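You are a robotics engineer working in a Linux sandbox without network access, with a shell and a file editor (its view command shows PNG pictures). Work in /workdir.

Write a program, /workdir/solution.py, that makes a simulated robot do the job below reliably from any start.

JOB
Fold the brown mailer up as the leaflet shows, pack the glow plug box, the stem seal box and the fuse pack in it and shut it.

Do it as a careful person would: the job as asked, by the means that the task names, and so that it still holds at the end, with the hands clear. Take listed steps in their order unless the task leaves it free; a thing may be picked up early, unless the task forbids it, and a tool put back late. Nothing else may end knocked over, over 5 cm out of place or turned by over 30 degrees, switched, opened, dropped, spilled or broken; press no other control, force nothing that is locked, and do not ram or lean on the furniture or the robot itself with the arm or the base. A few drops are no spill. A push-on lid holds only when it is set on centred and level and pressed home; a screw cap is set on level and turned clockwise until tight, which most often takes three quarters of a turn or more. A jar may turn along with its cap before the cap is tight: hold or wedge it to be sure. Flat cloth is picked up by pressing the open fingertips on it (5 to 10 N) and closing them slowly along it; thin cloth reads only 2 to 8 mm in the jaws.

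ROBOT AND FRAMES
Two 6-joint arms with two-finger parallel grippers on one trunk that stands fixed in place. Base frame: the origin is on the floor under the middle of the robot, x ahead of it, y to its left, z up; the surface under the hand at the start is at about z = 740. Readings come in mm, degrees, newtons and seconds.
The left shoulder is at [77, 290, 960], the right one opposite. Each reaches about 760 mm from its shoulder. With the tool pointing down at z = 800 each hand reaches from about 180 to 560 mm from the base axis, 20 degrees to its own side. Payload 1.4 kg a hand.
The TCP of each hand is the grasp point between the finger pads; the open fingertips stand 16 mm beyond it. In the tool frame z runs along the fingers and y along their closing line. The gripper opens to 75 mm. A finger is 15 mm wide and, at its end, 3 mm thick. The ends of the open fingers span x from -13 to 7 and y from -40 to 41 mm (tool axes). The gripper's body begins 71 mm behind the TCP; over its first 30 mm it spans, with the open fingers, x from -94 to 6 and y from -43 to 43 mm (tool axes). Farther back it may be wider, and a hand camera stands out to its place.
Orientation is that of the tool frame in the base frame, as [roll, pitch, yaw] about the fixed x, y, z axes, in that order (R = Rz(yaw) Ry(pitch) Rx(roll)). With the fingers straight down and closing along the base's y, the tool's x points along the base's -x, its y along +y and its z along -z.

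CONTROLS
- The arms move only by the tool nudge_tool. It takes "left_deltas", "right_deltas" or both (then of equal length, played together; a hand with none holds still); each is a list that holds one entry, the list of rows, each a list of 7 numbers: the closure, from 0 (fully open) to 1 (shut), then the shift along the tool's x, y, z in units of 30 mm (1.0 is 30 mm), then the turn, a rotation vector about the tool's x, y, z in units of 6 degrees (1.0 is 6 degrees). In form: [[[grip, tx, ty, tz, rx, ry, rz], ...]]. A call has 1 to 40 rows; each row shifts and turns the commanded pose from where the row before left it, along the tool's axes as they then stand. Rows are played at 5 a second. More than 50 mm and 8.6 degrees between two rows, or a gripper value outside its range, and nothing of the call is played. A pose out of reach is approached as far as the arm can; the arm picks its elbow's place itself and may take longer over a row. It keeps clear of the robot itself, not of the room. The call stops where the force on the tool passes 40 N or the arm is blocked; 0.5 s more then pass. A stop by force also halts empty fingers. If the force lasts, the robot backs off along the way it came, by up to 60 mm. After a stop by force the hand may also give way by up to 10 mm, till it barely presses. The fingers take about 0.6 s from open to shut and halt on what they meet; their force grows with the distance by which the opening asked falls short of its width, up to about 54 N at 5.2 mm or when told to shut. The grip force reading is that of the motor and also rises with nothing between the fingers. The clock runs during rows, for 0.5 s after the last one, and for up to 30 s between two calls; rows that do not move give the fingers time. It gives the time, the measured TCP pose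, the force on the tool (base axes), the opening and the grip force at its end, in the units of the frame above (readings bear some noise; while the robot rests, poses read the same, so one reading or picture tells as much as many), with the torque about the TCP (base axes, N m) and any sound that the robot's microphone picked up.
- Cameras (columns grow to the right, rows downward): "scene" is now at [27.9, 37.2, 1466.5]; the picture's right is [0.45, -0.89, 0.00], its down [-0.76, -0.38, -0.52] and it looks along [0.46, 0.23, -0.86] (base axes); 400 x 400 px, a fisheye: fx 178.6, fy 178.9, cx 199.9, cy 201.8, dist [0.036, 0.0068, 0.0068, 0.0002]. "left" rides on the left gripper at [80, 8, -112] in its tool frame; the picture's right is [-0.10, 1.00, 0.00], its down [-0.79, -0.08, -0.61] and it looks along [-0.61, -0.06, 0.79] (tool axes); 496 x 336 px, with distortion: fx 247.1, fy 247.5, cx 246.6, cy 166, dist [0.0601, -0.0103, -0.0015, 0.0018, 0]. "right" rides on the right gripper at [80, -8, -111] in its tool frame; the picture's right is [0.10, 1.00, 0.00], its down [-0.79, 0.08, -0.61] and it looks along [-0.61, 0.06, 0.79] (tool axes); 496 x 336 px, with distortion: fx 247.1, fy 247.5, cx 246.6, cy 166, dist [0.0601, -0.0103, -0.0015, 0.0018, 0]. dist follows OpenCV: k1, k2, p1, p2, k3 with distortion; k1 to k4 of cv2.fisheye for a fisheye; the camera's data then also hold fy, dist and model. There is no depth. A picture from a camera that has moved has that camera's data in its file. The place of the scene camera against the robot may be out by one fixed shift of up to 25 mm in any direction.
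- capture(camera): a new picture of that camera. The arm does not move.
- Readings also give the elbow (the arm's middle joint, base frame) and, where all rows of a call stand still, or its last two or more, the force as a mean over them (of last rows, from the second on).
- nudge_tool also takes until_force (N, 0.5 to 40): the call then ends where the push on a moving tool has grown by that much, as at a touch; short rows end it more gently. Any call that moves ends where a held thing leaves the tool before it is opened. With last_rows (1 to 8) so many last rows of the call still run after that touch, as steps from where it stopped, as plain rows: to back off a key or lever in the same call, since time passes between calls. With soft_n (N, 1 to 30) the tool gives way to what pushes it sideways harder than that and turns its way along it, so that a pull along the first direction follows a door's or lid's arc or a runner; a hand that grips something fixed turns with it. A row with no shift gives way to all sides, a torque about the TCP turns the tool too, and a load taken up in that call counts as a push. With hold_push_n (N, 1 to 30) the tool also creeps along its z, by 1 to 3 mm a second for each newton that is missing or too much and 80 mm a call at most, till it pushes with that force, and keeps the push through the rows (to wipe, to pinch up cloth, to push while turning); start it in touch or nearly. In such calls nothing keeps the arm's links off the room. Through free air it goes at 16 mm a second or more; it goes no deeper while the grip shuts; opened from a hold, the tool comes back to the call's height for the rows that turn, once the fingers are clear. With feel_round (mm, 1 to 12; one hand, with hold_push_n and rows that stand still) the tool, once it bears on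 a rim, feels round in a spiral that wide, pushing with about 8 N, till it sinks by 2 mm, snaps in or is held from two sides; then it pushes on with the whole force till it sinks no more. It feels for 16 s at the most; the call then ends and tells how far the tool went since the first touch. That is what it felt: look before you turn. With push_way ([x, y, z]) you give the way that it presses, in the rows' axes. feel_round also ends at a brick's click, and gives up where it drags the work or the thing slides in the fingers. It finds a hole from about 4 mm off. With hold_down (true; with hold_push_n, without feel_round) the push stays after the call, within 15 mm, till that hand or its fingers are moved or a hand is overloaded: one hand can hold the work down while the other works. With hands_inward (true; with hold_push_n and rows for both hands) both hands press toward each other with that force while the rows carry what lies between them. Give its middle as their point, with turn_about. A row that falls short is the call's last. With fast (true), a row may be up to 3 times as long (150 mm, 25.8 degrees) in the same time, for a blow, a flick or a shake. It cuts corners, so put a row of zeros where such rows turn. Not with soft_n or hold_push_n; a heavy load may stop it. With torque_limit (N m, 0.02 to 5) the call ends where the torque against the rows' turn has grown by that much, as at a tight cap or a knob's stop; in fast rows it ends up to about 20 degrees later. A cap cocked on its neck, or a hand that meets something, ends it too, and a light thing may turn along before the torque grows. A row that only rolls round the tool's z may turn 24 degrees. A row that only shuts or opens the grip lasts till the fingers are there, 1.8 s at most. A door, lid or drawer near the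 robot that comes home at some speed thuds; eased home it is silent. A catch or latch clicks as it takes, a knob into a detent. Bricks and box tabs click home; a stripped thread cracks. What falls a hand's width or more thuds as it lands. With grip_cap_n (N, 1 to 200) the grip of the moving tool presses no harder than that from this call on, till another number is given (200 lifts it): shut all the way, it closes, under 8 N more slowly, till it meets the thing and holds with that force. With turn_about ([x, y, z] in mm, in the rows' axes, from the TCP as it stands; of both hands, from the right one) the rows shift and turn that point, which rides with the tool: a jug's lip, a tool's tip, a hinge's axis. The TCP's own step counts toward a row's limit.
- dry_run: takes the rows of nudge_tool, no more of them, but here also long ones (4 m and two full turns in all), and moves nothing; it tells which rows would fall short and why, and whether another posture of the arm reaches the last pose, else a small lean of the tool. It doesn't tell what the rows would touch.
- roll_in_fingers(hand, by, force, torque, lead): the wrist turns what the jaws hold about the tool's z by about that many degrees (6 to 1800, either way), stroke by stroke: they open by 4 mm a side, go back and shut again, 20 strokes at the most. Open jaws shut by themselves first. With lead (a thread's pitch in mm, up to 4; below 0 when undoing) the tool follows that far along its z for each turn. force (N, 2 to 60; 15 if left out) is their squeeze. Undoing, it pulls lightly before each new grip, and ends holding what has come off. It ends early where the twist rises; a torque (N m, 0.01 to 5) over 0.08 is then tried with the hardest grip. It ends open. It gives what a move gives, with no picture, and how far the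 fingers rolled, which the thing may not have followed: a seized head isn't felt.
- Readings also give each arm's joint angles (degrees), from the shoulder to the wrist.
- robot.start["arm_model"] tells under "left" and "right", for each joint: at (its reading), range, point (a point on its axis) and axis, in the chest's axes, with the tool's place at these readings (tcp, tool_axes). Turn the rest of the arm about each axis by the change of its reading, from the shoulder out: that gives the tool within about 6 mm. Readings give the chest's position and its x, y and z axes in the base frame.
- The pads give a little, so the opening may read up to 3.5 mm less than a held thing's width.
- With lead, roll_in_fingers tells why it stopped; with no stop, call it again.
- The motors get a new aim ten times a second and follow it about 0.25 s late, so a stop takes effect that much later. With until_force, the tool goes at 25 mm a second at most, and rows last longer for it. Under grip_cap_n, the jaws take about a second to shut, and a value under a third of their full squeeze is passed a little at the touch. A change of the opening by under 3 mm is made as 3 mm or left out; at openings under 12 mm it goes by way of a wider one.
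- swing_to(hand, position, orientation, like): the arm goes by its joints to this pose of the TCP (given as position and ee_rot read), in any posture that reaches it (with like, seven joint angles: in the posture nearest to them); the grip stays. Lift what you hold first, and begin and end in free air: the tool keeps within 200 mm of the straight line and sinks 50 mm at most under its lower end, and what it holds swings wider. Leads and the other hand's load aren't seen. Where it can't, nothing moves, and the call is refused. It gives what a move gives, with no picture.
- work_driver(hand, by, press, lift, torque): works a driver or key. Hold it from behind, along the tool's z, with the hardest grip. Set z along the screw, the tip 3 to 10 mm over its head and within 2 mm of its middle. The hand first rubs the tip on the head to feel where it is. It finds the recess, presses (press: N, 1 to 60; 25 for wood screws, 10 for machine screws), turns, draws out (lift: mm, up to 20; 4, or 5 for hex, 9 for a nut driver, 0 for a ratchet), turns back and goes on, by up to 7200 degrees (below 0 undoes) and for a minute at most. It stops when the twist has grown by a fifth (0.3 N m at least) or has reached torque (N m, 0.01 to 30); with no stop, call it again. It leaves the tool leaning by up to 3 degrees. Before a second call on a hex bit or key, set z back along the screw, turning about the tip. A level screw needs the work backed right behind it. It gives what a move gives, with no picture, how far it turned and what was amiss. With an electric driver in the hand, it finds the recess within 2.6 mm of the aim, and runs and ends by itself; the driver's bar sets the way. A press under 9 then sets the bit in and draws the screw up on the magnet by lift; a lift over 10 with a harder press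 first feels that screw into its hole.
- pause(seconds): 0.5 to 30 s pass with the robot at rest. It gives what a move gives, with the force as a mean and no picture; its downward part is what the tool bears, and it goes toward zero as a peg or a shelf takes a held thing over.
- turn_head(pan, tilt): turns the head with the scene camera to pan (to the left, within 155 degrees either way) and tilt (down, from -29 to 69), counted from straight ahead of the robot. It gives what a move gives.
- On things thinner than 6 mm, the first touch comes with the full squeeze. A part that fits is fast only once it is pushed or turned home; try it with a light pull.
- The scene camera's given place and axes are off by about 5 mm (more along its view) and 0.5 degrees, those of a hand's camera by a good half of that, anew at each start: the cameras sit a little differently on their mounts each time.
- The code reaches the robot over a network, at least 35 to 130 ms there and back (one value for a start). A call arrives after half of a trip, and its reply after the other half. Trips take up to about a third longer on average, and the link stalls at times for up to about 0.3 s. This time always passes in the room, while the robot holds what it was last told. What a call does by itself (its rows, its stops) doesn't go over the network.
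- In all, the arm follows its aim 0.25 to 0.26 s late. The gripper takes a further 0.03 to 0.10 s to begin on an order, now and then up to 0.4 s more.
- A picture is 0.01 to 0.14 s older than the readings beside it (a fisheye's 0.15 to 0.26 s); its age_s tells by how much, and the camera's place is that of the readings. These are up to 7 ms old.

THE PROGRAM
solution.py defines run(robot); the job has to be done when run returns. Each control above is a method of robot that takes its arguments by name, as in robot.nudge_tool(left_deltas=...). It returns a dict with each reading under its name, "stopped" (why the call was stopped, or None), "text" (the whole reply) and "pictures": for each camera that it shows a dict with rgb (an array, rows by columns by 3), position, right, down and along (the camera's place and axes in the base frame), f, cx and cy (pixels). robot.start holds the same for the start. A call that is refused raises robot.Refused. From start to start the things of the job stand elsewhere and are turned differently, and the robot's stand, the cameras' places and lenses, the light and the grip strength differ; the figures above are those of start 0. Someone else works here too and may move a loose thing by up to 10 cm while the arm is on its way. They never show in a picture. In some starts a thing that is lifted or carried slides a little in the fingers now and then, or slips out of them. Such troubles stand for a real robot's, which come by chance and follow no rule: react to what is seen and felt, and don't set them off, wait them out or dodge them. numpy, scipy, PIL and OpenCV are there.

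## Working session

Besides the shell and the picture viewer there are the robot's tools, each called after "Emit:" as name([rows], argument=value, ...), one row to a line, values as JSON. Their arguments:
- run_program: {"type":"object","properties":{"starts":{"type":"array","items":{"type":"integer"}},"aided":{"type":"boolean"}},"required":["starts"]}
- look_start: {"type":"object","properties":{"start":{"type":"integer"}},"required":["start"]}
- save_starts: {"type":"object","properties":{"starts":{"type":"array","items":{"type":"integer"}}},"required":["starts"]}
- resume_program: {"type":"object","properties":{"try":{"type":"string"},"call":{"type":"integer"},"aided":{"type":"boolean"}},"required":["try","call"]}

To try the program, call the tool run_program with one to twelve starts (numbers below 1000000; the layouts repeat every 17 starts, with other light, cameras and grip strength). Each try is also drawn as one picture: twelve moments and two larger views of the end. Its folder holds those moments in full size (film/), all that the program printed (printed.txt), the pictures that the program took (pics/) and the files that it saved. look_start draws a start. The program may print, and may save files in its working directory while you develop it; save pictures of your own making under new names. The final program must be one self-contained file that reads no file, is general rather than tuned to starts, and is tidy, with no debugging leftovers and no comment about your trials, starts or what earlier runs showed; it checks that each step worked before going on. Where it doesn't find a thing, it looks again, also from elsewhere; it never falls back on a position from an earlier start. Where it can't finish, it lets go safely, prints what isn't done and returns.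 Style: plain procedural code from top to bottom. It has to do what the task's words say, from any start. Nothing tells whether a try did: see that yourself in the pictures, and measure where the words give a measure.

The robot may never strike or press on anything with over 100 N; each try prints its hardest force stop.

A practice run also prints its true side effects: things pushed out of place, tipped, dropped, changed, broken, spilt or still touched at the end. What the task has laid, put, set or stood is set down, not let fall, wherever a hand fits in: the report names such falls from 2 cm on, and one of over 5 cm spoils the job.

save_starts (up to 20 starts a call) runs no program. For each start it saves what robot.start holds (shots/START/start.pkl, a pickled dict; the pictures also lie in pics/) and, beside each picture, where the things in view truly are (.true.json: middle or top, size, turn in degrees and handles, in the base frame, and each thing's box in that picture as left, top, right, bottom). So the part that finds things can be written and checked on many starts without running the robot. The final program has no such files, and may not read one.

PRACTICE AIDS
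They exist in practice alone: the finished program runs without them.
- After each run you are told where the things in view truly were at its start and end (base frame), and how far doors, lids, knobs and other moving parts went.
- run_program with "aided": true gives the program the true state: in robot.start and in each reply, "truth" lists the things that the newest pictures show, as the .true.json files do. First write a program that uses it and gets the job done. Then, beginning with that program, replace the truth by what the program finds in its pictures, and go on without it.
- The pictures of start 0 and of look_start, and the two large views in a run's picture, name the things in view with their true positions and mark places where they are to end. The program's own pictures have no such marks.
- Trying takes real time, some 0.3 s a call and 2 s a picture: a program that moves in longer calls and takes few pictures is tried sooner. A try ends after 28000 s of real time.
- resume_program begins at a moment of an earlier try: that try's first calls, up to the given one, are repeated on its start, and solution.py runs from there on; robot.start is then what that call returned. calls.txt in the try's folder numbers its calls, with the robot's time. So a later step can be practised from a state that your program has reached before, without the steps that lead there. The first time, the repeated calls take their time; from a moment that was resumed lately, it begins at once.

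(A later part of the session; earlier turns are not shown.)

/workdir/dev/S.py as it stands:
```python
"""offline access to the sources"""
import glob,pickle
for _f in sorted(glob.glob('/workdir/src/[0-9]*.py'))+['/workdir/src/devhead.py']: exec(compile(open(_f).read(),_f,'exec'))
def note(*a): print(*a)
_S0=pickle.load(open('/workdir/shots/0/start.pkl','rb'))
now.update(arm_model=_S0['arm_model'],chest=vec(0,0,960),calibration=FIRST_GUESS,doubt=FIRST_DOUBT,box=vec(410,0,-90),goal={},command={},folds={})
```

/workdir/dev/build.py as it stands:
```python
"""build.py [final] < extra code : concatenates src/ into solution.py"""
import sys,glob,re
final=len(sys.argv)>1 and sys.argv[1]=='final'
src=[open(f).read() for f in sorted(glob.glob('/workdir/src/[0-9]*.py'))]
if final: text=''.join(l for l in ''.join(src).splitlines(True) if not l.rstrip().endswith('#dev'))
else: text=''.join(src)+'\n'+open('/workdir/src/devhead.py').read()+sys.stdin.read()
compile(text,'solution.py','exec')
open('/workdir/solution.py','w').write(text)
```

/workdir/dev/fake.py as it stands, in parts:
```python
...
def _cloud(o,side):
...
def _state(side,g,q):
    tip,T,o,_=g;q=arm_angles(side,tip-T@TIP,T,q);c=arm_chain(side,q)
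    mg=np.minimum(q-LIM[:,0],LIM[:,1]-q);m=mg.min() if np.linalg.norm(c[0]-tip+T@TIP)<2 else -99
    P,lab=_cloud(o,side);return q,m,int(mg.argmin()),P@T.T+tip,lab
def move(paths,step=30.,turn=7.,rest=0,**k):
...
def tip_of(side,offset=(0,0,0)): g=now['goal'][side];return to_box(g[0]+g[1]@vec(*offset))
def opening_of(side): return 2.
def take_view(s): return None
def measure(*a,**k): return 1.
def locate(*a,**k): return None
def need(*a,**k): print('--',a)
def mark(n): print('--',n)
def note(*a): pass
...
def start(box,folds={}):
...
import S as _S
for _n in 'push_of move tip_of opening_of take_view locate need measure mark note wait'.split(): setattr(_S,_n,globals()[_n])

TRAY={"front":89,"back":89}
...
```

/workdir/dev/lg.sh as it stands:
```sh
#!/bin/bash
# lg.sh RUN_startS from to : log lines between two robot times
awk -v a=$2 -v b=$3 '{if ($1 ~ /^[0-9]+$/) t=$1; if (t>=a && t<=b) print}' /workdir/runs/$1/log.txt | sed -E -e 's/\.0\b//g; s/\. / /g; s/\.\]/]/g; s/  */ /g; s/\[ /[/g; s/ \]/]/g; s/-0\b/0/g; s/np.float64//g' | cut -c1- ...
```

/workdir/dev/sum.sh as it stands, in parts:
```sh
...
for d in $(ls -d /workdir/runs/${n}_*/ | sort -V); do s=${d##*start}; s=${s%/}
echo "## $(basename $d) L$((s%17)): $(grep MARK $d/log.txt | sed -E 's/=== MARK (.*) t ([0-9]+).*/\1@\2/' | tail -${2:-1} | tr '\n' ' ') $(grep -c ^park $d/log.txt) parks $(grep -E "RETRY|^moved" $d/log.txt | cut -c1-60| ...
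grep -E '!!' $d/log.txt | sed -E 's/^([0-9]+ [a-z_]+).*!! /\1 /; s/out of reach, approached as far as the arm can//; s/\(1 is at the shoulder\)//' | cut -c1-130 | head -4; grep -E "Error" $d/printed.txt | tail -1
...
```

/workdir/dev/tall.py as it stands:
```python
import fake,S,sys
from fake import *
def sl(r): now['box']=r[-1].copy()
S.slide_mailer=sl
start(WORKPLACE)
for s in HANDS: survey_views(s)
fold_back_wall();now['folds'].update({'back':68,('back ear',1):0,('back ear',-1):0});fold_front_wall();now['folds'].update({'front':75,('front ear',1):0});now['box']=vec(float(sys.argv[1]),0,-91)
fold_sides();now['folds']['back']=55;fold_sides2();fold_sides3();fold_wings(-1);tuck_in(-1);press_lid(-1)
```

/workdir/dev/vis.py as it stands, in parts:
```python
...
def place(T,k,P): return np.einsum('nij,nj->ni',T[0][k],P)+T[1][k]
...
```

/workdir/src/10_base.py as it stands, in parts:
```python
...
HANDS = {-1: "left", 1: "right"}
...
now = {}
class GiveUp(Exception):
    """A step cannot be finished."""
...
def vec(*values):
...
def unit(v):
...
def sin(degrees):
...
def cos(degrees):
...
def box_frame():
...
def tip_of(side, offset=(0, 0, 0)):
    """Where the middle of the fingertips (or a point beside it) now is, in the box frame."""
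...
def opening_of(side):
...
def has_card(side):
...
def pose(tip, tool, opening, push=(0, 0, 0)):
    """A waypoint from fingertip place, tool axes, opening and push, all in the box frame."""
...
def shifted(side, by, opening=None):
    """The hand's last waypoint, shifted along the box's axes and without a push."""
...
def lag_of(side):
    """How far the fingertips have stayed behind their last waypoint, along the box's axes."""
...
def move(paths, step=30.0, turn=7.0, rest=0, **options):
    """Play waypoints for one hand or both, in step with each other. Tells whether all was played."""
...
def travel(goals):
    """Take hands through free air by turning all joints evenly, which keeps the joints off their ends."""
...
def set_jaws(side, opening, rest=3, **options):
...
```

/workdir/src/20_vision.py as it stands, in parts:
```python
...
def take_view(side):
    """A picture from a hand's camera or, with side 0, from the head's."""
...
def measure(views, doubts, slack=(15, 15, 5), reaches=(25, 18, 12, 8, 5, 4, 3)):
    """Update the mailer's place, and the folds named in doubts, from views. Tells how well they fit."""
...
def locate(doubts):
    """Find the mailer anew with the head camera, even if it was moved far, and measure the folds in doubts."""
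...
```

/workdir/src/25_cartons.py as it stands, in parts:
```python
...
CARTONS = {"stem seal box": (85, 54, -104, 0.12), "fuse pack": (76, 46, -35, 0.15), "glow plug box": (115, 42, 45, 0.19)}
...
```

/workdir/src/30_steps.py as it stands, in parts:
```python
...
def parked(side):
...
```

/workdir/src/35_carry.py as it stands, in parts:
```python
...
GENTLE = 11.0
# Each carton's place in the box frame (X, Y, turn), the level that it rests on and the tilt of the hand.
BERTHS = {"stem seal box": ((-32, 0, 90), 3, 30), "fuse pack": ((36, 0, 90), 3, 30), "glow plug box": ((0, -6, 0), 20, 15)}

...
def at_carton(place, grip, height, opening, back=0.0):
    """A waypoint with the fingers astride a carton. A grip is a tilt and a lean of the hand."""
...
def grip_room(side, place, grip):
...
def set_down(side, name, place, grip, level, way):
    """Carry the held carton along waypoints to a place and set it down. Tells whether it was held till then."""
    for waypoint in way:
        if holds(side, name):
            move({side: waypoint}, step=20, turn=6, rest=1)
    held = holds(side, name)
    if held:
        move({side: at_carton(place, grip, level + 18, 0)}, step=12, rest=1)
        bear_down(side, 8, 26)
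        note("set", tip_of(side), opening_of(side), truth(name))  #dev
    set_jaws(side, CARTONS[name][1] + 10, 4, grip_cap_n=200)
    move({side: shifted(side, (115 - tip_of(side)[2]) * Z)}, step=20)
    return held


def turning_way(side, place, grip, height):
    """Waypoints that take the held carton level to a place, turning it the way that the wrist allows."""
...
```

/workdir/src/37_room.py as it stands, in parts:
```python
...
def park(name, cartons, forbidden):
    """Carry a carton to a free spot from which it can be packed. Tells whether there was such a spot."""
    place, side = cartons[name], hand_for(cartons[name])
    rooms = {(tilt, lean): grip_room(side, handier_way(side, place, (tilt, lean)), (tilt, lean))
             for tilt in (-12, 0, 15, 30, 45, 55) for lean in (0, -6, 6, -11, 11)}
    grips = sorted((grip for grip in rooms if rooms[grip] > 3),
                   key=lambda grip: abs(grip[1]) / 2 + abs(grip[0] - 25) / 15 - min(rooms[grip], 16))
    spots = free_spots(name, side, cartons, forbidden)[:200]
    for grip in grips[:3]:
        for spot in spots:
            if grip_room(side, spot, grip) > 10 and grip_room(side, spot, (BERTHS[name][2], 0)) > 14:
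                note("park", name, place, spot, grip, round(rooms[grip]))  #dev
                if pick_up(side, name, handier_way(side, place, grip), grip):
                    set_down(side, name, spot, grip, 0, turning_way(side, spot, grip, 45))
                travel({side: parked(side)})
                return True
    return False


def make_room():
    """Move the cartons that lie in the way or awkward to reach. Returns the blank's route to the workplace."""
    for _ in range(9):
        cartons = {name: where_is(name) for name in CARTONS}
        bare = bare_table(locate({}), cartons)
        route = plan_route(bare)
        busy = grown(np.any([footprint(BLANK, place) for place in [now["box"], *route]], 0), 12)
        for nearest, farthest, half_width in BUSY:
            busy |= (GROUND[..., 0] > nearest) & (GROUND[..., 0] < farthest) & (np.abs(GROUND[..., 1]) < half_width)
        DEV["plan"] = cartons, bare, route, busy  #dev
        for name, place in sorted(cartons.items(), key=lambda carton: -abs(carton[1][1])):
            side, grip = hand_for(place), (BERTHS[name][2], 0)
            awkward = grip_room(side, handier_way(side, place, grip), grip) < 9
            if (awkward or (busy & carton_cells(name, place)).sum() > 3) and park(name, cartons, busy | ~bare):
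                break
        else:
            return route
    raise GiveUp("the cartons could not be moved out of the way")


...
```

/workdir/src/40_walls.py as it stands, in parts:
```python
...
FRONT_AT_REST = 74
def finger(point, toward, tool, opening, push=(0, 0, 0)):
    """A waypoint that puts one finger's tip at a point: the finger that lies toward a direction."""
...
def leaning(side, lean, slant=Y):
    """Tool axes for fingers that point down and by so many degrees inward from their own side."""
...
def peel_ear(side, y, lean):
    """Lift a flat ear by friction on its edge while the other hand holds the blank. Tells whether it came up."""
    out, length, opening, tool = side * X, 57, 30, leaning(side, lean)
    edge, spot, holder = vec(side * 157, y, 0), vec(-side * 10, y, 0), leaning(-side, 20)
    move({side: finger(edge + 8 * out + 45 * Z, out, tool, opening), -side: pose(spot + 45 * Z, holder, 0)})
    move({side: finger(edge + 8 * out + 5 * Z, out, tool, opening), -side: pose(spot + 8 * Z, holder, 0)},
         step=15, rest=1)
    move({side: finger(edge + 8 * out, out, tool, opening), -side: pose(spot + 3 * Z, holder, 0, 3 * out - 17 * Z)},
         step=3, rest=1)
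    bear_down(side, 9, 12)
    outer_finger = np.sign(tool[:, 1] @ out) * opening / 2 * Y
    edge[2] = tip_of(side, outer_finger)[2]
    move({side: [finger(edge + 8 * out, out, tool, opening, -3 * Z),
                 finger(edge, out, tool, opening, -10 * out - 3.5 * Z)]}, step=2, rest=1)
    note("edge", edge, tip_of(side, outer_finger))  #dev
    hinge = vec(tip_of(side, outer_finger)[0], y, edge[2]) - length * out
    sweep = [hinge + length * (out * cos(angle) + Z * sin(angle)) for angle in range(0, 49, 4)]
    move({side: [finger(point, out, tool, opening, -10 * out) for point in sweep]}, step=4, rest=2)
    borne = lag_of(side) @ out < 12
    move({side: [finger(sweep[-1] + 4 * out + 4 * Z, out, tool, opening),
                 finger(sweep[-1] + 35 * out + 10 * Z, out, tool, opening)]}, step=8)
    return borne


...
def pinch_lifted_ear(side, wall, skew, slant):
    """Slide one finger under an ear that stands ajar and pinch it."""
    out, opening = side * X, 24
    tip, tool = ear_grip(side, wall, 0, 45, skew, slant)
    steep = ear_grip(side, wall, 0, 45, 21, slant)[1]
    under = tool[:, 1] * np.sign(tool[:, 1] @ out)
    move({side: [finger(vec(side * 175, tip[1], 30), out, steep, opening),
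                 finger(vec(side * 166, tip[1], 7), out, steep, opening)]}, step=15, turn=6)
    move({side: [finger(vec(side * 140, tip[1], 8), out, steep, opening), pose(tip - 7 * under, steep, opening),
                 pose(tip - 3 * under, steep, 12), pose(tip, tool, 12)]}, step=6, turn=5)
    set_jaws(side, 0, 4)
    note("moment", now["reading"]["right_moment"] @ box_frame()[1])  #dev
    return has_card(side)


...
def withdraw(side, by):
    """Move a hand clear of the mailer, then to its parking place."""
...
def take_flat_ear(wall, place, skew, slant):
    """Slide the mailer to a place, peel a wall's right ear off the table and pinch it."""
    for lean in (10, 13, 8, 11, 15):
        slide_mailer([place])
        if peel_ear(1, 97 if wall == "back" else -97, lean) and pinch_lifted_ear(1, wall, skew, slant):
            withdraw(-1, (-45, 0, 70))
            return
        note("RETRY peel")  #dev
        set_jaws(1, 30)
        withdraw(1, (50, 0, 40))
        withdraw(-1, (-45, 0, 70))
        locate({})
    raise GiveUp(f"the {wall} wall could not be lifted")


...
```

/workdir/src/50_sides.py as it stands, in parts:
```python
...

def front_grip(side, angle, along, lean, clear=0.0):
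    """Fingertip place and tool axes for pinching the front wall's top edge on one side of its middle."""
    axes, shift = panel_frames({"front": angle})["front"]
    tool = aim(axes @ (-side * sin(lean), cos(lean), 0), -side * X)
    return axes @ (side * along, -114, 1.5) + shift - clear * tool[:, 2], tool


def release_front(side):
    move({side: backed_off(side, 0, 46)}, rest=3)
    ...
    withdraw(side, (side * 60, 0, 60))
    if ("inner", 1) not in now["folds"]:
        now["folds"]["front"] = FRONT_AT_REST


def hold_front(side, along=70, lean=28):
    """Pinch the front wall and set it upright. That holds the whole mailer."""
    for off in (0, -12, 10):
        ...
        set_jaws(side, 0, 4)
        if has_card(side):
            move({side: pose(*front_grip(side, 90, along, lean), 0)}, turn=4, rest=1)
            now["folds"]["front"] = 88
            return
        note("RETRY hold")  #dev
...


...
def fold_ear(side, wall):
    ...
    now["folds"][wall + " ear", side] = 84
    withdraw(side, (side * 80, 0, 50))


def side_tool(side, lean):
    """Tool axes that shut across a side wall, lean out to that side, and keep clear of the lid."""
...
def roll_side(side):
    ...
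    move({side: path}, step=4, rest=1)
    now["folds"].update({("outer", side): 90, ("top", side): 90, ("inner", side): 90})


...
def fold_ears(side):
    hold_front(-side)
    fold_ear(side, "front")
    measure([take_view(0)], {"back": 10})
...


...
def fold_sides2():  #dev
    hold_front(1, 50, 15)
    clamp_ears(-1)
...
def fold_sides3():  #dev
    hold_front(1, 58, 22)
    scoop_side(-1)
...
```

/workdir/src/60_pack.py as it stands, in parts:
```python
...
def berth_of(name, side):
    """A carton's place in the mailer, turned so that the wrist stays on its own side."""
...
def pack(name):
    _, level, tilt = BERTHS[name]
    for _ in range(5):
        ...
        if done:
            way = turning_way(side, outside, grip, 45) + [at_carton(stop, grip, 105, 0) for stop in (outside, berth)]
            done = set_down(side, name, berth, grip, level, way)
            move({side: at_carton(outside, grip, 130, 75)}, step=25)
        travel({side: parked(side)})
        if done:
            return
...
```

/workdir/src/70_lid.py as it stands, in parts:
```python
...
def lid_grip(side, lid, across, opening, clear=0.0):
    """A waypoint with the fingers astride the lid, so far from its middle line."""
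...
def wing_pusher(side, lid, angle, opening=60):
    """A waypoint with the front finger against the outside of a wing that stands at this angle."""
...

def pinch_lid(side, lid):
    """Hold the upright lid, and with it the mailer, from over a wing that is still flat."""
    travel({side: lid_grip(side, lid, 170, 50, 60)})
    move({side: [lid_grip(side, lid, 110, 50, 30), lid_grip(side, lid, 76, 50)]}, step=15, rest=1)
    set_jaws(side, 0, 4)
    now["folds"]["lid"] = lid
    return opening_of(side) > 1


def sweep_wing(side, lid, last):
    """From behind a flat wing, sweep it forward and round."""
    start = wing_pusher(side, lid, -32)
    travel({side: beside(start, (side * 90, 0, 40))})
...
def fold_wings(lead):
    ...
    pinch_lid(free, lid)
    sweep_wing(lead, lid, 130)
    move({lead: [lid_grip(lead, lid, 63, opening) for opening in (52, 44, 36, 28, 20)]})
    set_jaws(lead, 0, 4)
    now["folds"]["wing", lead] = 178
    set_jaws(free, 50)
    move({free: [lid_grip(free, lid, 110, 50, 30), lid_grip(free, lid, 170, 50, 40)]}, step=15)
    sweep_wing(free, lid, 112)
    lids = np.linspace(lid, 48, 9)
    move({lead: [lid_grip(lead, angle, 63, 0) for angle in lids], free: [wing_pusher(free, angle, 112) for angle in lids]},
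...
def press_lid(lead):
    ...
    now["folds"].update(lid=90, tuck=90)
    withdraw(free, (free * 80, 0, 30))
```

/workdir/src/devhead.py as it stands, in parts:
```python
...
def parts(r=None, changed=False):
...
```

```bash
cd /workdir && for s in 1719 1722 1724 1728; do echo "# $s"; grep MARK runs/061_start$s/log.txt | sed -E 's/=== MARK //; s/ (L|R)(fe|be|t)=[0-9]+//g' | cut -c1-150; done; dev/lg.sh 061_start1724 1080 1300 | cut -c1-200 | tail -42
```

```text
# 1719
placed t 251.3 (375,-2,-101) own [ 361.    1. -100.]
back t 343.6 (417,-3,-86) B=74 own [404.   1. -85.]
front t 435.0 (390,-8,-93) B=69 F=74 own [377.  -4. -92.]
ears t 596.5 (401,-7,-92) B=56 F=74 Ro=38 own [386.  -3. -91.]
first side t 697.1 (419,-1,-93) Ri=88 B=90 F=88 Ro=90 own [404.   5. -93.]
sides t 819.4 (434,17,-97) Li=88 Lo=90 Ri=88 B=89 F=89 Ro=90 own [419.  21. -96.]
packed t 992.9 (444,15,-94) Li=88 Lo=90 Ri=88 B=89 F=89 Ro=90 tuck=6 own [419.  21. -96.]
wings t 1036.3 (431,18,-97) Li=88 Lo=90 Ri=88 B=91 F=89 Lw=-6 lid=38 Ro=90 tuck=6 own [419.  21. -96.]
tucked t 1064.3 (446,21,-94 z2 t1) Li=87 Lo=90 Ri=88 B=91 F=89 Lw=-8 lid=60 Ro=90 tuck=106 Rw=-8 own [419.  21. -96.]
shut t 1093.8 (428,178,-100) Li=86 Lo=90 Ri=86 B=91 F=89 lid=35 Ro=90 tuck=68 own [419.  21. -96.]
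# 1722
placed t 296.0 (376,-18,-103) own [ 358.  -10. -101.]
back t 389.1 (419,-7,-87) B=74 own [404.   3. -86.]
front t 482.2 (388,-13,-93) F=75 B=70 own [372.  -4. -92.]
ears t 643.5 (394,-15,-94) F=75 B=56 Ro=38 own [378.  -6. -92.]
first side t 746.2 (408,-12,-94) F=88 B=90 Ro=90 Ri=89 own [392.  -2. -92.]
sides t 830.2 (411,-12,-94) F=89 B=89 Li=88 Lo=90 Ro=90 Ri=89 own [395.  -3. -92.]
packed t 1015.2 (413,-13,-94) F=89 B=89 Li=88 Lo=90 Ro=90 Ri=89 own [395.  -3. -92.]
wings t 1059.6 (351,33,-59) F=89 B=91 Li=88 Lo=90 Ro=90 Ri=89 own [395.  -3. -92.]
tucked t 1087.4 (363,32,-49) F=90 B=90 Li=88 Lw=16 Lo=90 lid=24 tuck=-29 Ro=90 Ri=89 own [395.  -3. -92.]
shut t 1117.2 (346,37,-56) F=90 B=89 Li=88 Lw=5 Lo=90 lid=14 tuck=-14 Ro=90 Ri=89 own [395.  -3. -92.]
# 1724
placed t 304.1 (363,9,-102) own [ 358.    5. -103.]
back t 395.8 (409,6,-84) B=75 own [405.   0. -85.]
front t 489.1 (375,2,-91) F=75 B=70 own [371.  -4. -91.]
ears t 651.8 (380,0,-90) F=76 B=56 Ro=37 own [374.  -5. -91.]
first side t 749.3 (391,4,-93) F=89 B=90 Ro=90 Ri=88 own [387.  -1. -94.]
sides t 872.2 (419,16,-95) F=89 Li=88 Lo=90 B=90 Ro=90 Ri=88 own [415.  10. -95.]
packed t 1076.0 (421,17,-94) F=89 Li=88 Lo=90 B=89 Ro=90 Ri=88 own [415.  10. -95.]
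wings t 1121.7 (422,15,-92) F=90 Li=88 Lo=90 B=91 Ro=90 Lw=172 lid=45 Rw=88 Ri=88 own [415.  10. -95.]
tucked t 1149.7 (437,20,-88) F=89 Li=88 Lo=90 B=91 Ro=90 Lw=172 lid=67 Rw=88 tuck=104 Ri=88 own [415.  10. -95.]
shut t 1180.8 (437,20,-88) F=89 Li=88 Lo=90 B=91 Ro=90 Lw=172 lid=91 Rw=88 tuck=88 Ri=88 own [415.  10. -95.]
# 1728
placed t 355.5 (369,2,-104) own [ 365.   -1. -105.]
back t 449.2 (407,3,-84) B=75 own [404.  -1. -85.]
front t 545.0 (370,6,-88) B=68 F=76 own [368.   2. -89.]
ears t 709.5 (375,3,-88) Ro=37 B=56 F=76 own [371.   0. -89.]
first side t 816.4 (389,8,-89) Ri=88 Ro=90 B=88 F=89 own [386.   5. -91.]
sides t 936.7 (416,21,-91) Ri=89 Ro=90 B=89 F=89 Li=88 Lo=90 own [413.  16. -92.]
packed t 1129.6 (418,22,-91) Ri=89 Ro=90 B=89 F=90 Li=88 Lo=90 own [413.  16. -92.]
wings t 1175.8 (421,19,-88) Ri=89 Ro=90 B=91 F=90 Li=88 Lo=90 Lw=172 lid=44 Rw=88 own [413.  16. -92.]
tucked t 1204.5 (432,25,-84) Ri=89 Ro=90 B=91 F=89 Li=88 Lo=90 Lw=172 lid=66 Rw=88 tuck=105 own [413.  16. -92.]
shut t 1236.2 (432,25,-85) Ri=89 Ro=90 B=91 F=89 Li=88 Lo=90 Lw=172 lid=91 Rw=88 tuck=88 own [413.  16. -92.]
1083 pinch_lid r[79 52 151] e[3 0 -2] F[1 -1 -2] o50 
1085 pinch_lid r[78 52 151] e[2 1 -2] F[-1 -1 -4] o2 B=90 lid=6 Rw=1
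1090 sweep_wing l[-124 99 158] e[-1 -4 -2] F[2 -5 1] o60 box(422,17,-94) Lw=2
1096 sweep_wing l[-75 48 155] e[-2 -4 2] F[1 5 -1] o60 box(423,17,-95) B=91 Lw=120
1098 fold_wings l[-64 50 153] e[-1 -2 0] F[1 -1 1] o21 box(425,18,-95) F=90 Lw=152 lid=5
1100 fold_wings l[-64 50 153] e[-1 -1 0] F[3 -5 0] o6 box(423,16,-94) Lw=172 lid=6 Rw=2
1102 fold_wings r[79 53 150] e[3 2 -3] F[-1 3 0] o50 box(423,15,-93) Rw=1
1104 fold_wings r[207 54 171] e[4 5 -4] F[1 3 -1] o50 lid=5
1108 sweep_wing r[127 102 158] e[3 -1 -2] F[0 0 -2] o60 box(423,14,-92) Rw=2
1113 sweep_wing r[88 50 148] e[5 3 -5] F[-3 4 0] o60 box(422,14,-92) Rw=100
1117 fold_wings l[-64 -1 130] e[-1 -3 2] F[2 1 -4] o6 r[88 2 119] e[5 2 -6] F[-2 0 -2] o60 box(421,15,-92 z2 t1) lid=44 Rw=98
1119 fold_wings r[132 6 126] e[4 6 -4] F[1 -2 3] o60 box(421,15,-92 z1 t1) lid=45 Rw=88
1120 fold_wings r[192 7 166] e[4 7 -3] F[1 0 3] o60 box(421,15,-92)
=== MARK wings t 1121.7 (422,15,-92) F=90 Lbe=90 Lfe=90 Li=88 Lo=90 Lt=91 B=91 Rbe=90 Rfe=4 Ro=90 Rt=91 Lw=172 lid=45 Rw=88 Ri=88 own [415 10 -95]
1129 tuck_in r[35 -36 204] e[5 1 -6] F[-3 2 1] o0 
1136 tuck_in r[34 -23 102] e[4 1 -7] F[-2 5 -2] o0 box(436,18,-89) lid=48 tuck=118
1137 tuck_in l[-67 5 123] e[-4 6 0] F[-1 -3 -2] o6 r[36 -24 92] e[6 0 -10] F[-1 2 -2] o0 box(437,19,-89) lid=51
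1138 tuck_in l[-66 2 119] e[-3 7 1] F[-1 -2 -3] o6 r[35 -25 85] e[5 0 -10] F[-1 1 -3] o0 box(438,19,-88) lid=54 tuck=117
1140 tuck_in l[-67 -1 115] e[-4 6 1] F[0 -2 -2] o6 r[34 -28 79] e[4 -1 -10] F[-1 2 -2] o0 box(438,20,-88) lid=58 tuck=114
1141 tuck_in l[-66 -3 111] e[-3 7 2] F[0 -1 -4] o6 r[34 -32 74] e[4 1 -9] F[-1 0 -2] o0 lid=62 tuck=110
1142 tuck_in l[-67 -6 106] e[-4 7 2] F[0 -2 -4] o6 r[33 -33 74] e[3 5 -3] F[0 1 -5] o0 box(438,21,-88) lid=67 tuck=108
1145 tuck_in r[29 -69 96] e[-1 5 -6] F[2 -1 3] o0 box(437,20,-88) F=89 lid=66 tuck=104
1149 press_lid r[17 -17 115] e[2 10 -1] F[1 -1 -4] o0 lid=67
=== MARK tucked t 1149.7 (437,20,-88) F=89 Lbe=90 Lfe=90 Li=88 Lo=90 Lt=91 B=91 Rbe=90 Rfe=4 Ro=90 Rt=91 Lw=172 lid=67 Rw=88 tuck=104 Ri=88 own [415 10 -95]
1151 press_lid l[-66 -9 104] e[-3 3 1] F[1 -1 0] o20 
1155 press_lid l[-144 -21 107] e[-2 2 -1] F[-2 -1 3] o20 
1164 press_lid r[17 -27 77] e[2 9 -2] F[-1 -1 -3] o0 lid=88 tuck=91
1170 press_lid r[17 -26 71] e[2 10 0] F[-2 1 -10] o0 lid=91 tuck=88
1173 press_lid r[19 -30 102] e[4 6 -9] F[0 0 2] o0 
=== MARK shut t 1180.8 (437,20,-88) F=89 Lbe=90 Lfe=90 Li=88 Lo=90 Lt=91 B=91 Rbe=90 Rfe=4 Ro=90 Rt=91 Lw=172 lid=91 Rw=88 tuck=88 Ri=88 own [415 10 -95]
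```

```bash
cd /workdir && python3 - <<'E'
def sub(p,a,b,n=1):
    s=open(p).read();assert s.count(a)>=1,(p,a);open(p,'w').write(s.replace(a,b))
# 1 parking
p='src/37_room.py'
sub(p,'''            if grip_room(side, spot, grip) > 10 and grip_room(side, spot, (BERTHS[name][2], 0)) > 14:
''','''            if grip_room(side, spot, grip) > 10 and all(
                    grip_room(side, spot + off, (BERTHS[name][2], 0)) > 10 for off in [(20, -side * 10, 8), (-15, 0, -8)]):
''')
sub(p,"grip), grip) < 9\n","grip), grip) < 7\n")
# 2 ear pinch
p='src/40_walls.py'
sub(p,'''Lift a flat ear by friction on its edge while the other hand holds the blank. Tells whether it came up."""''','''Lift a flat ear by friction on its edge while the other hand holds the blank."""''')
sub(p,"    borne = lag_of(side) @ out < 12\n","")
sub(p,"    return borne\n","")
sub(p,'''    out, opening = side * X, 24
''','''    out, opening = side * X, 56
''')
sub(p,'''    move({side: [finger(vec(side * 175, tip[1], 30), out, steep, opening),
                 finger(vec(side * 166, tip[1], 7), out, steep, opening)]}, step=15, turn=6)
    move({side: [finger(vec(side * 140, tip[1], 8), out, steep, opening), pose(tip - 7 * under, steep, opening),
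                 pose(tip - 3 * under, steep, 12), pose(tip, tool, 12)]}, step=6, turn=5)
    set_jaws(side, 0, 4)
    note("moment", now["reading"]["right_moment"] @ box_frame()[1])  #dev
''','''    move({side: [finger(vec(side * x, tip[1], z), out, steep, opening) for x, z in [(195, 35), (178, 15), (166, 13)]]},
         step=12, turn=6, rest=1)
    low = 9 + np.clip(lag_of(side)[2], -4, 4)
    move({side: [finger(vec(side * x, tip[1], low), out, steep, opening) for x in (162, 140)]}, step=6)
    move({side: [finger(tip + 6 * under, out, steep, 30), finger(tip + 3 * under, out, steep, 12), pose(tip, tool, 12)]},
         step=5, turn=5)
    set_jaws(side, 0, 4)
''')
sub(p,'''        if peel_ear(1, 97 if wall == "back" else -97, lean) and pinch_lifted_ear(1, wall, skew, slant):
''','''        peel_ear(1, 97 if wall == "back" else -97, lean)
        if pinch_lifted_ear(1, wall, skew, slant):
''')
# 3 berths
p='src/35_carry.py'
sub(p,'''# Each carton's place in the box frame (X, Y, turn), the level that it rests on and the tilt of the hand.
BERTHS = {"stem seal box": ((-32, 0, 90), 3, 30), "fuse pack": ((36, 0, 90), 3, 30), "glow plug box": ((0, -6, 0), 20, 15)}''',
'''# Each carton's place in the box frame (X, Y, turn), the level that it rests on, and the hand's tilt and lean there.
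BERTHS = {"stem seal box": ((-26, 0, 90), 3, 30, 0), "fuse pack": ((40, 0, 90), 3, 30, 0),
          "glow plug box": ((6, 4, 0), 20, 15, 14)}''')
p='src/60_pack.py'
sub(p,"_, level, tilt = BERTHS[name]","_, level, tilt, lean = BERTHS[name]")
sub(p,'''            way = turning_way(side, outside, grip, 45) + [at_carton(stop, grip, 105, 0) for stop in (outside, berth)]
            done = set_down(side, name, berth, grip, level, way)
            move({side: at_carton(outside, grip, 130, 75)}, step=25)
        travel({side: parked(side)})
''','''            way, grip = turning_way(side, outside, grip, 45), (tilt, -side * lean)
            way += [at_carton(stop, grip, 108, 0) for stop in (outside, berth)]
            done = set_down(side, name, berth, grip, level, way)
            move({side: at_carton(outside, grip, 130, 75)}, step=25)
        travel({side: parked(side)})
        locate({})
''')
p='src/35_carry.py'
sub(p,'''        move({side: at_carton(place, grip, level + 18, 0)}, step=12, rest=1)
''','''        move({side: at_carton(place, grip, level + 18 + 20 * abs(sin(grip[1])), 0)}, step=12, rest=1)
''')
sub(p,'''    move({side: shifted(side, (115 - tip_of(side)[2]) * Z)}, step=20)
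    return held''','''    move({side: at_carton(place, grip, 115, CARTONS[name][1] + 10)}, step=20)
    take_view(side)  #dev
    return held''')
# 4 hold_front
p='src/50_sides.py'
sub(p,'''    if ("inner", 1) not in now["folds"]:
        now["folds"]["front"] = FRONT_AT_REST
''','''    now["folds"]["front"] = 88 if ("inner", 1) in now["folds"] else FRONT_AT_REST
''')
sub(p,'''def hold_front(side, along=70, lean=28):
    """Pinch the front wall and set it upright. That holds the whole mailer."""''','''def hold_front(side, place, along=70, lean=28):
    """Pinch the front wall, set it upright and slide the mailer to a place. That grip holds the whole mailer."""''')
sub(p,'''            move({side: pose(*front_grip(side, 90, along, lean), 0)}, turn=4, rest=1)
            now["folds"]["front"] = 88
            return''','''            now["box"], now["folds"]["front"] = place.copy(), 88
            move({side: pose(*front_grip(side, 90, along, lean), 0)}, step=8, turn=3, rest=2)
            measure([take_view(0)], {"back": 5}, (6, 6, 2), (12, 8, 5, 4, 3))
            return''')
sub(p,'''def front_grip(''','''NEAR_PLACE, FAR_PLACE = vec(375, 0, -90), vec(414, 8, -93)


def front_grip(''')
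sub(p,"    hold_front(-side)\n","    hold_front(-side, NEAR_PLACE)\n")
sub(p,"hold_front(1, 50, 15)","hold_front(1, NEAR_PLACE, 50, 15)")
sub(p,"hold_front(1, 58, 22)","hold_front(1, FAR_PLACE, 58, 22)")
sub(p,'''    now["folds"].update({("outer", side): 90, ("top", side): 90, ("inner", side): 90})''','''    now["folds"].update({"front": 88, ("outer", side): 90, ("top", side): 90, ("inner", side): 90})''')
sub(p,'''    withdraw(side, (side * 80, 0, 50))


def side_tool''','''    move({side: shifted(side, (side * 80, 0, 50))}, step=20)
    view_from_side(side)  #dev
    travel({side: parked(side)})


def side_tool''')
sub(p,'''def release_front(''','''def view_from_side(side):
    """A picture of the mailer from a hand that stands beside it."""
    travel({side: pose((side * 235, 0, 130), leaning(side, 8, -side * X + 0.15 * -Y), 75)})
    return take_view(side)


def look_closely(doubts):
    """Measure the mailer's place, and the folds in doubts, from the head and from both sides."""
    views = [locate({})] + [view_from_side(side) for side in HANDS]
    measure(views, doubts, (8, 8, 3), (18, 12, 8, 5, 4, 3))
    return views


def release_front(''')
# 5 lid
p='src/70_lid.py'
sub(p,'''def pinch_lid(side, lid):
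    """Hold the upright lid, and with it the mailer, from over a wing that is still flat."""
    travel({side: lid_grip(side, lid, 170, 50, 60)})
    move({side: [lid_grip(side, lid, 110, 50, 30), lid_grip(side, lid, 76, 50)]}, step=15, rest=1)
    set_jaws(side, 0, 4)
    now["folds"]["lid"] = lid
    return opening_of(side) > 1
''','''def leave_lid(side, lid):
    set_jaws(side, 50)
    move({side: [lid_grip(side, lid, 110, 50, 30), lid_grip(side, lid, 170, 50, 40)]}, step=15)


def pinch_lid(side, lid):
    """Hold the upright lid, and with it the mailer, from over a wing that is still flat."""
    for _ in range(3):
        look_closely({"lid": 3})
        upright = now["folds"]["lid"] + 2
        travel({side: lid_grip(side, upright, 170, 66, 60)})
        move({side: [lid_grip(side, upright, 110, 66, 30), lid_grip(side, upright, 77, 66)]}, step=15, rest=1)
        set_jaws(side, 0, 4)
        if has_card(side):
            move({side: lid_grip(side, lid, 77, 0)}, step=5, rest=1)
            now["folds"]["lid"] = lid
            return
        note("RETRY lid")  #dev
        leave_lid(side, upright)
    raise GiveUp("the lid could not be held")
''')
sub(p,"wing_pusher(side, lid, -32)","wing_pusher(side, lid, -42)")
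sub(p,'''    sweep_wing(lead, lid, 130)
    move({lead: [lid_grip(lead, lid, 63, opening) for opening in (52, 44, 36, 28, 20)]})
    set_jaws(lead, 0, 4)
    now["folds"]["wing", lead] = 178
    set_jaws(free, 50)
    move({free: [lid_grip(free, lid, 110, 50, 30), lid_grip(free, lid, 170, 50, 40)]}, step=15)
''','''    sweep_wing(lead, lid, 130)
    move({lead: [lid_grip(lead, lid, 63, opening) for opening in (52, 44, 36, 28, 20)]})
    set_jaws(lead, 0, 4)
    if not 4 < opening_of(lead) < 10:
        raise GiveUp("the lid's wing could not be folded")
    now["folds"]["wing", lead] = 178
    leave_lid(free, lid)
''')
sub(p,'''    withdraw(free, (free * 80, 0, 30))''','''    move({free: shifted(free, (free * 80, 0, 30))}, step=20)
    look_closely({})
    for side in HANDS:  #dev
        travel({side: pose((side * 20, -10, 130), leaning(side, 0, -side * X - 0.3 * Y), 75)}); take_view(side); note("peek", parts()); travel({side: parked(side)})  #dev''')
E
sed -n 1,45p dev/chk.py
```

```text
from S import *
now['box']=WORKPLACE.copy()
LIM=np.array([[-148,173],[-88,118],[2,175],[-88,88],[2,178],[-118,118.]])
def cloud(o,side=1):
    P=[];lab=[]
    for z in np.r_[16:-60:-4,-60]:
        xs=np.interp(-z,[-16,0,20,45,60],[-7,-16,-35,-62,-94]);t=np.interp(-z,[-16,0,30,60],[2.5,5,12,24])
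        for s in(-1,1):
            for x in np.linspace(xs,6,max(3,int((6-xs)/6))):
                for y in (0,t): P.append((x,s*(o/2+y),z));lab.append((0 if z>-15 else 1)+(0 if s<0 else 10))
    for x in np.linspace(-94,6,11):
        for y in np.linspace(-43,43,9):
            for z in(-60,-75,-90): P.append((x,y,z));lab.append(2)
    for z in np.linspace(-90,-260,14):
        for a in range(0,360,30): P.append((-43.6+33*cos(a),33*sin(a),z));lab.append(3)
    for d in np.ndindex(3,3,3): P.append(vec(88,-8*side,-118)+rot(-38*Y)@((vec(*d)-1)*[21,21,12]));lab.append(4)
    for x in range(0,80,10): P.append((x,-8*side,-128));lab.append(4)
    return np.array(P)-TIP,np.array(lab)
SD={}
for n,(_,_,_,ol) in PANELS.items():
    m=np.zeros((1000,1000),np.uint8);cv2.fillPoly(m,[np.int32(np.round(np.array(ol)+500))],1);SD[n]=cv2.distanceTransform(1-m,cv2.DIST_L2,5)
LABEL={0:'tip-',10:'tip+',1:'fin-',11:'fin+',2:'body',3:'wrist',4:'cam'}
def check(side,tip,tool,o,folds=None,skip=()):
    p,T,_,_=pose(tip,tool,o);q=arm_angles(side,p-T@TIP,T);c=arm_chain(side,q)
    mg=np.minimum(q-LIM[:,0],LIM[:,1]-q);m=mg.min() if np.linalg.norm(c[0]-p+T@TIP)<2 else -99
    P,lab=cloud(o,side);P=P@tool.T+tip;far=(lab%10>0)
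    out=dict(m=round(m),j=int(mg.argmin()),z=round(P[far,2].min()),zt=round(P[~far,2].min()),x=round((P@box_frame()[1].T)[:,0].min()+now['box'][0]),P=P)
    if folds is not None:
        hits=[]
        for n,(R,t) in panel_frames(folds).items():
            Q=(P-t)@R;d=np.hypot(sample(SD[n],Q[:,:2]+500),np.maximum(np.abs(Q[:,2]-1.5)-1.5,0))
            if n in skip: d=np.where(far,d,99)
            i=d.argmin();hits.append((round(float(d[i])),n if isinstance(n,str) else n[0]+'-+'[n[1]>0],LABEL[lab[i]]))
        out['hits']=sorted(hits)[:2]
    return out
def show(tag,*a,**k):
    o=check(*a,**k);print(tag,{k:v for k,v in o.items() if k!='P'});return o
def gap(a,b): return round(cKDTree(a['P']).query(b['P'])[0].min())
def grip_(side,wall,th,phi,skew,slant,radius=30,y=112):
    way=1 if wall=='back' else -1
    axes,shift=panel_frames({wall:th,(wall+' ear',side):phi})[wall+' ear',side]
    tool=aim(axes@(-side*cos(skew),-way*sin(skew),0),axes@Y*way*slant)
    return axes@(side*(99.8+radius),way*y,1.5)+shift,tool
```

```bash
cd /workdir/dev && python3 - <<'E'
s=open('fake.py').read()
s=s.replace("P,lab=_cloud(o,side);return q,m,int(mg.argmin()),P@T.T+tip,lab",
"P,lab=_cloud(o,side);ax,pt=c[2][4],c[3][4];u=unit(np.cross(ax,(.3,.5,.8)));v=np.cross(ax,u)\n    Mo=np.array([pt+ax*a+30*(u*cos(b)+v*sin(b)) for a in (0,22,45) for b in range(0,360,30)])\n    return q,m,int(mg.argmin()),np.vstack([P@T.T+tip,Mo]),np.r_[lab,[5]*len(Mo)]")
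s=s.replace("def opening_of(side): return 2.","def opening_of(side): return 6.\nLABEL[5]='motor'")
s=s.replace("def locate(*a,**k): return None","def locate(*a,**k): now['folds'].setdefault('lid',0)")
s=s.replace("def mark(n)","def parts(): return ''\ndef mark(n)").replace("'push_of move","'parts push_of move")
open('fake.py','w').write(s)
E
cat > tpack.py <<'E'
from fake import *
for name in BERTHS:
  for side in HANDS:
    start(FAR_PLACE,TRAY);_,level,tilt,lean=BERTHS[name];berth=berth_of(name,side);grip=(tilt,-side*lean);out=berth+box_frame()[1]@(side*240,-15,0);w=CARTONS[name][1]
    print(name,side);travel({side:at_carton(out,(tilt,0),45,w)})
    move({side:[at_carton(s,grip,108,w) for s in (out,berth)]})
    move({side:at_carton(berth,grip,level+3,w+10)})
    move({side:at_carton(berth,grip,115,w+10)})
    move({side:at_carton(out,grip,130,75)})
E
python3 tpack.py; python3 tall.py 375 | awk '/sides|first side/{f=1} 1' | cut -c1-170 | grep -vE "peel_ear|survey" | tail -75
```

```text
stem seal box -1
stem seal box 1
fuse pack -1
<module>:7  l front ear+:6fin- top+:4fin- inner+:2fin-
fuse pack 1
<module>:7  r front ear+:6fin- top+:4fin- inner+:2fin-
glow plug box -1
<module>:7  l front:4fin-
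glow plug box 1
<module>:7  r front:4fin+
swing_wall:78  r z4
set_jaws:296  r front:5fin-
hold_front:45  r front:5fin-
fold_ear:71  l front ear-:5fin+
fold_ear:73  l front:0fin- front ear-:6fin-
fold_ear:74  l front:3fin- front ear-:5fin-
fold_ear:70  l LEAF(23, 'body')
fold_ear:71  l back ear-:3fin-
fold_ear:73  l front ear-:6body wing-:0body
fold_ear:74  l front ear-:6body wing-:0body
set_jaws:296  l front:5fin-
hold_front:45  l front:5fin+
fold_ear:71  r front ear+:5fin-
fold_ear:73  r front:0fin+ front ear+:6fin+
fold_ear:74  r front:3fin+ front ear+:5fin+
fold_ear:71  r back ear+:3fin+
fold_ear:73  r front ear+:6body wing+:0body
fold_ear:74  r front ear+:6body wing+:0body
scoop_side:100  l front:5fin-
-- ('ears',)
clamp_ears:127  l back ear-:5fin-
clamp_ears:130  l back ear-:4fin-
clamp_ears:130  l back ear-:5fin-
clamp_ears:135  l back ear-:5fin-
roll_side:152  r inner+:0fin+
roll_side:155  r inner+:2fin- front ear+:4fin-
seat_tabs:169  r front ear+:0fin- outer+:0fin- top+:0fin- inner+:4fin- back ear+:1fin-
seat_tabs:170  r front ear+:0fin- back ear+:0fin- outer+:0fin- top+:0fin- inner+:5fin-
seat_tabs:171  r front ear+:1fin- back ear+:0fin- outer+:2fin- top+:0fin- inner+:0fin-
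seat_tabs:173  r front ear+:1fin- back ear+:2fin- outer+:4fin- top+:4body inner+:5body
seat_tabs:174  r front ear+:0fin- back ear+:0fin- outer+:3body top+:1body inner+:3fin+
set_jaws:296  r front ear+:0fin- back ear+:0fin- outer+:0fin- top+:1body inner+:0fin+
set_jaws:296  r front ear+:0fin- back ear+:0fin- outer+:3body top+:1body inner+:3fin+
set_jaws:296  r front ear+:1fin- back ear+:1fin- outer+:2fin- top+:0fin- inner+:2fin-
set_jaws:296  r front ear+:0fin- back ear+:0fin- outer+:3body top+:1body inner+:3fin+
set_jaws:296  r front ear+:1fin- back ear+:1fin- outer+:2fin- top+:0fin- inner+:2fin-
set_jaws:296  r front ear+:0fin- back ear+:0fin- outer+:3body top+:1body inner+:3fin+
seat_tabs:182  r top+:7body
fold_sides2:214  l wing-:1fin-
-- ('first side',)
roll_side:155  l front ear-:5fin+
seat_tabs:169  l front ear-:0fin+ outer-:0fin+ top-:0fin+ inner-:4fin+ back ear-:1fin+ gap47
seat_tabs:170  l front ear-:0fin+ back ear-:0fin+ outer-:0fin+ top-:0fin+ inner-:5fin+
seat_tabs:171  l front ear-:1fin+ back ear-:0fin+ outer-:2fin+ top-:0fin- inner-:0fin-
seat_tabs:173  l front ear-:1fin+ back ear-:2fin+ outer-:4fin+ top-:4body inner-:5body
seat_tabs:174  l front ear-:0fin+ back ear-:0fin+ outer-:3body top-:1body inner-:3fin-
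set_jaws:296  l front ear-:0fin+ back ear-:0fin+ outer-:0fin+ top-:1body inner-:0fin-
set_jaws:296  l front ear-:0fin+ back ear-:0fin+ outer-:3body top-:1body inner-:3fin-
set_jaws:296  l front ear-:1fin+ back ear-:1fin+ outer-:2fin- top-:0fin- inner-:2fin-
set_jaws:296  l front ear-:0fin+ back ear-:0fin+ outer-:3body top-:1body inner-:3fin-
set_jaws:296  l front ear-:1fin+ back ear-:1fin+ outer-:2fin- top-:0fin- inner-:2fin-
set_jaws:296  l front ear-:0fin+ back ear-:0fin+ outer-:3body top-:1body inner-:3fin-
seat_tabs:182  l top-:7body
pinch_lid:36  r wing+:5body
set_jaws:296  r wing+:1fin-
pinch_lid:39  r wing+:0fin+
sweep_wing:52  l wing-:1fin+
fold_wings:75  l wing-:1fin+
set_jaws:296  l lid:0fin- wing-:0fin-
set_jaws:296  r wing+:4body
sweep_wing:51  r m5j5
sweep_wing:52  r m6j5 wing+:1fin-
fold_wings:83  l lid:0fin- wing-:0fin-
tuck_in:96  r tuck:0fin-
tuck_in:99  l lid:0fin- wing-:0fin- r tuck:3body
tuck_in:99  l lid:4fin- wing-:4fin- r tuck:0body
tuck_in:99  r tuck:4body
tuck_in:99  l m7j3
tuck_in:101  r tuck:6fin-
-- tucked
set_jaws:296  l m7j3
press_lid:110  l m8j3
press_lid:113  r lid:0fin+ tuck:0fin+
set_jaws:296  r lid:0fin- tuck:0fin+
press_lid:116  r lid:0fin- tuck:0fin+
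```

```bash
cd /workdir && sed -i 's/((40, 0, 90), 3, 30, 0)/((37, 0, 90), 3, 30, 0)/; s/((6, 4, 0), 20, 15, 14)/((6, 7, 0), 20, 15, 14)/' src/35_carry.py && (echo 'STOP=None'; cat dev/full.py) | python3 dev/build.py && python3 -m pyflakes solution.py 2>/dev/null | head
```

```text
(no output)
```

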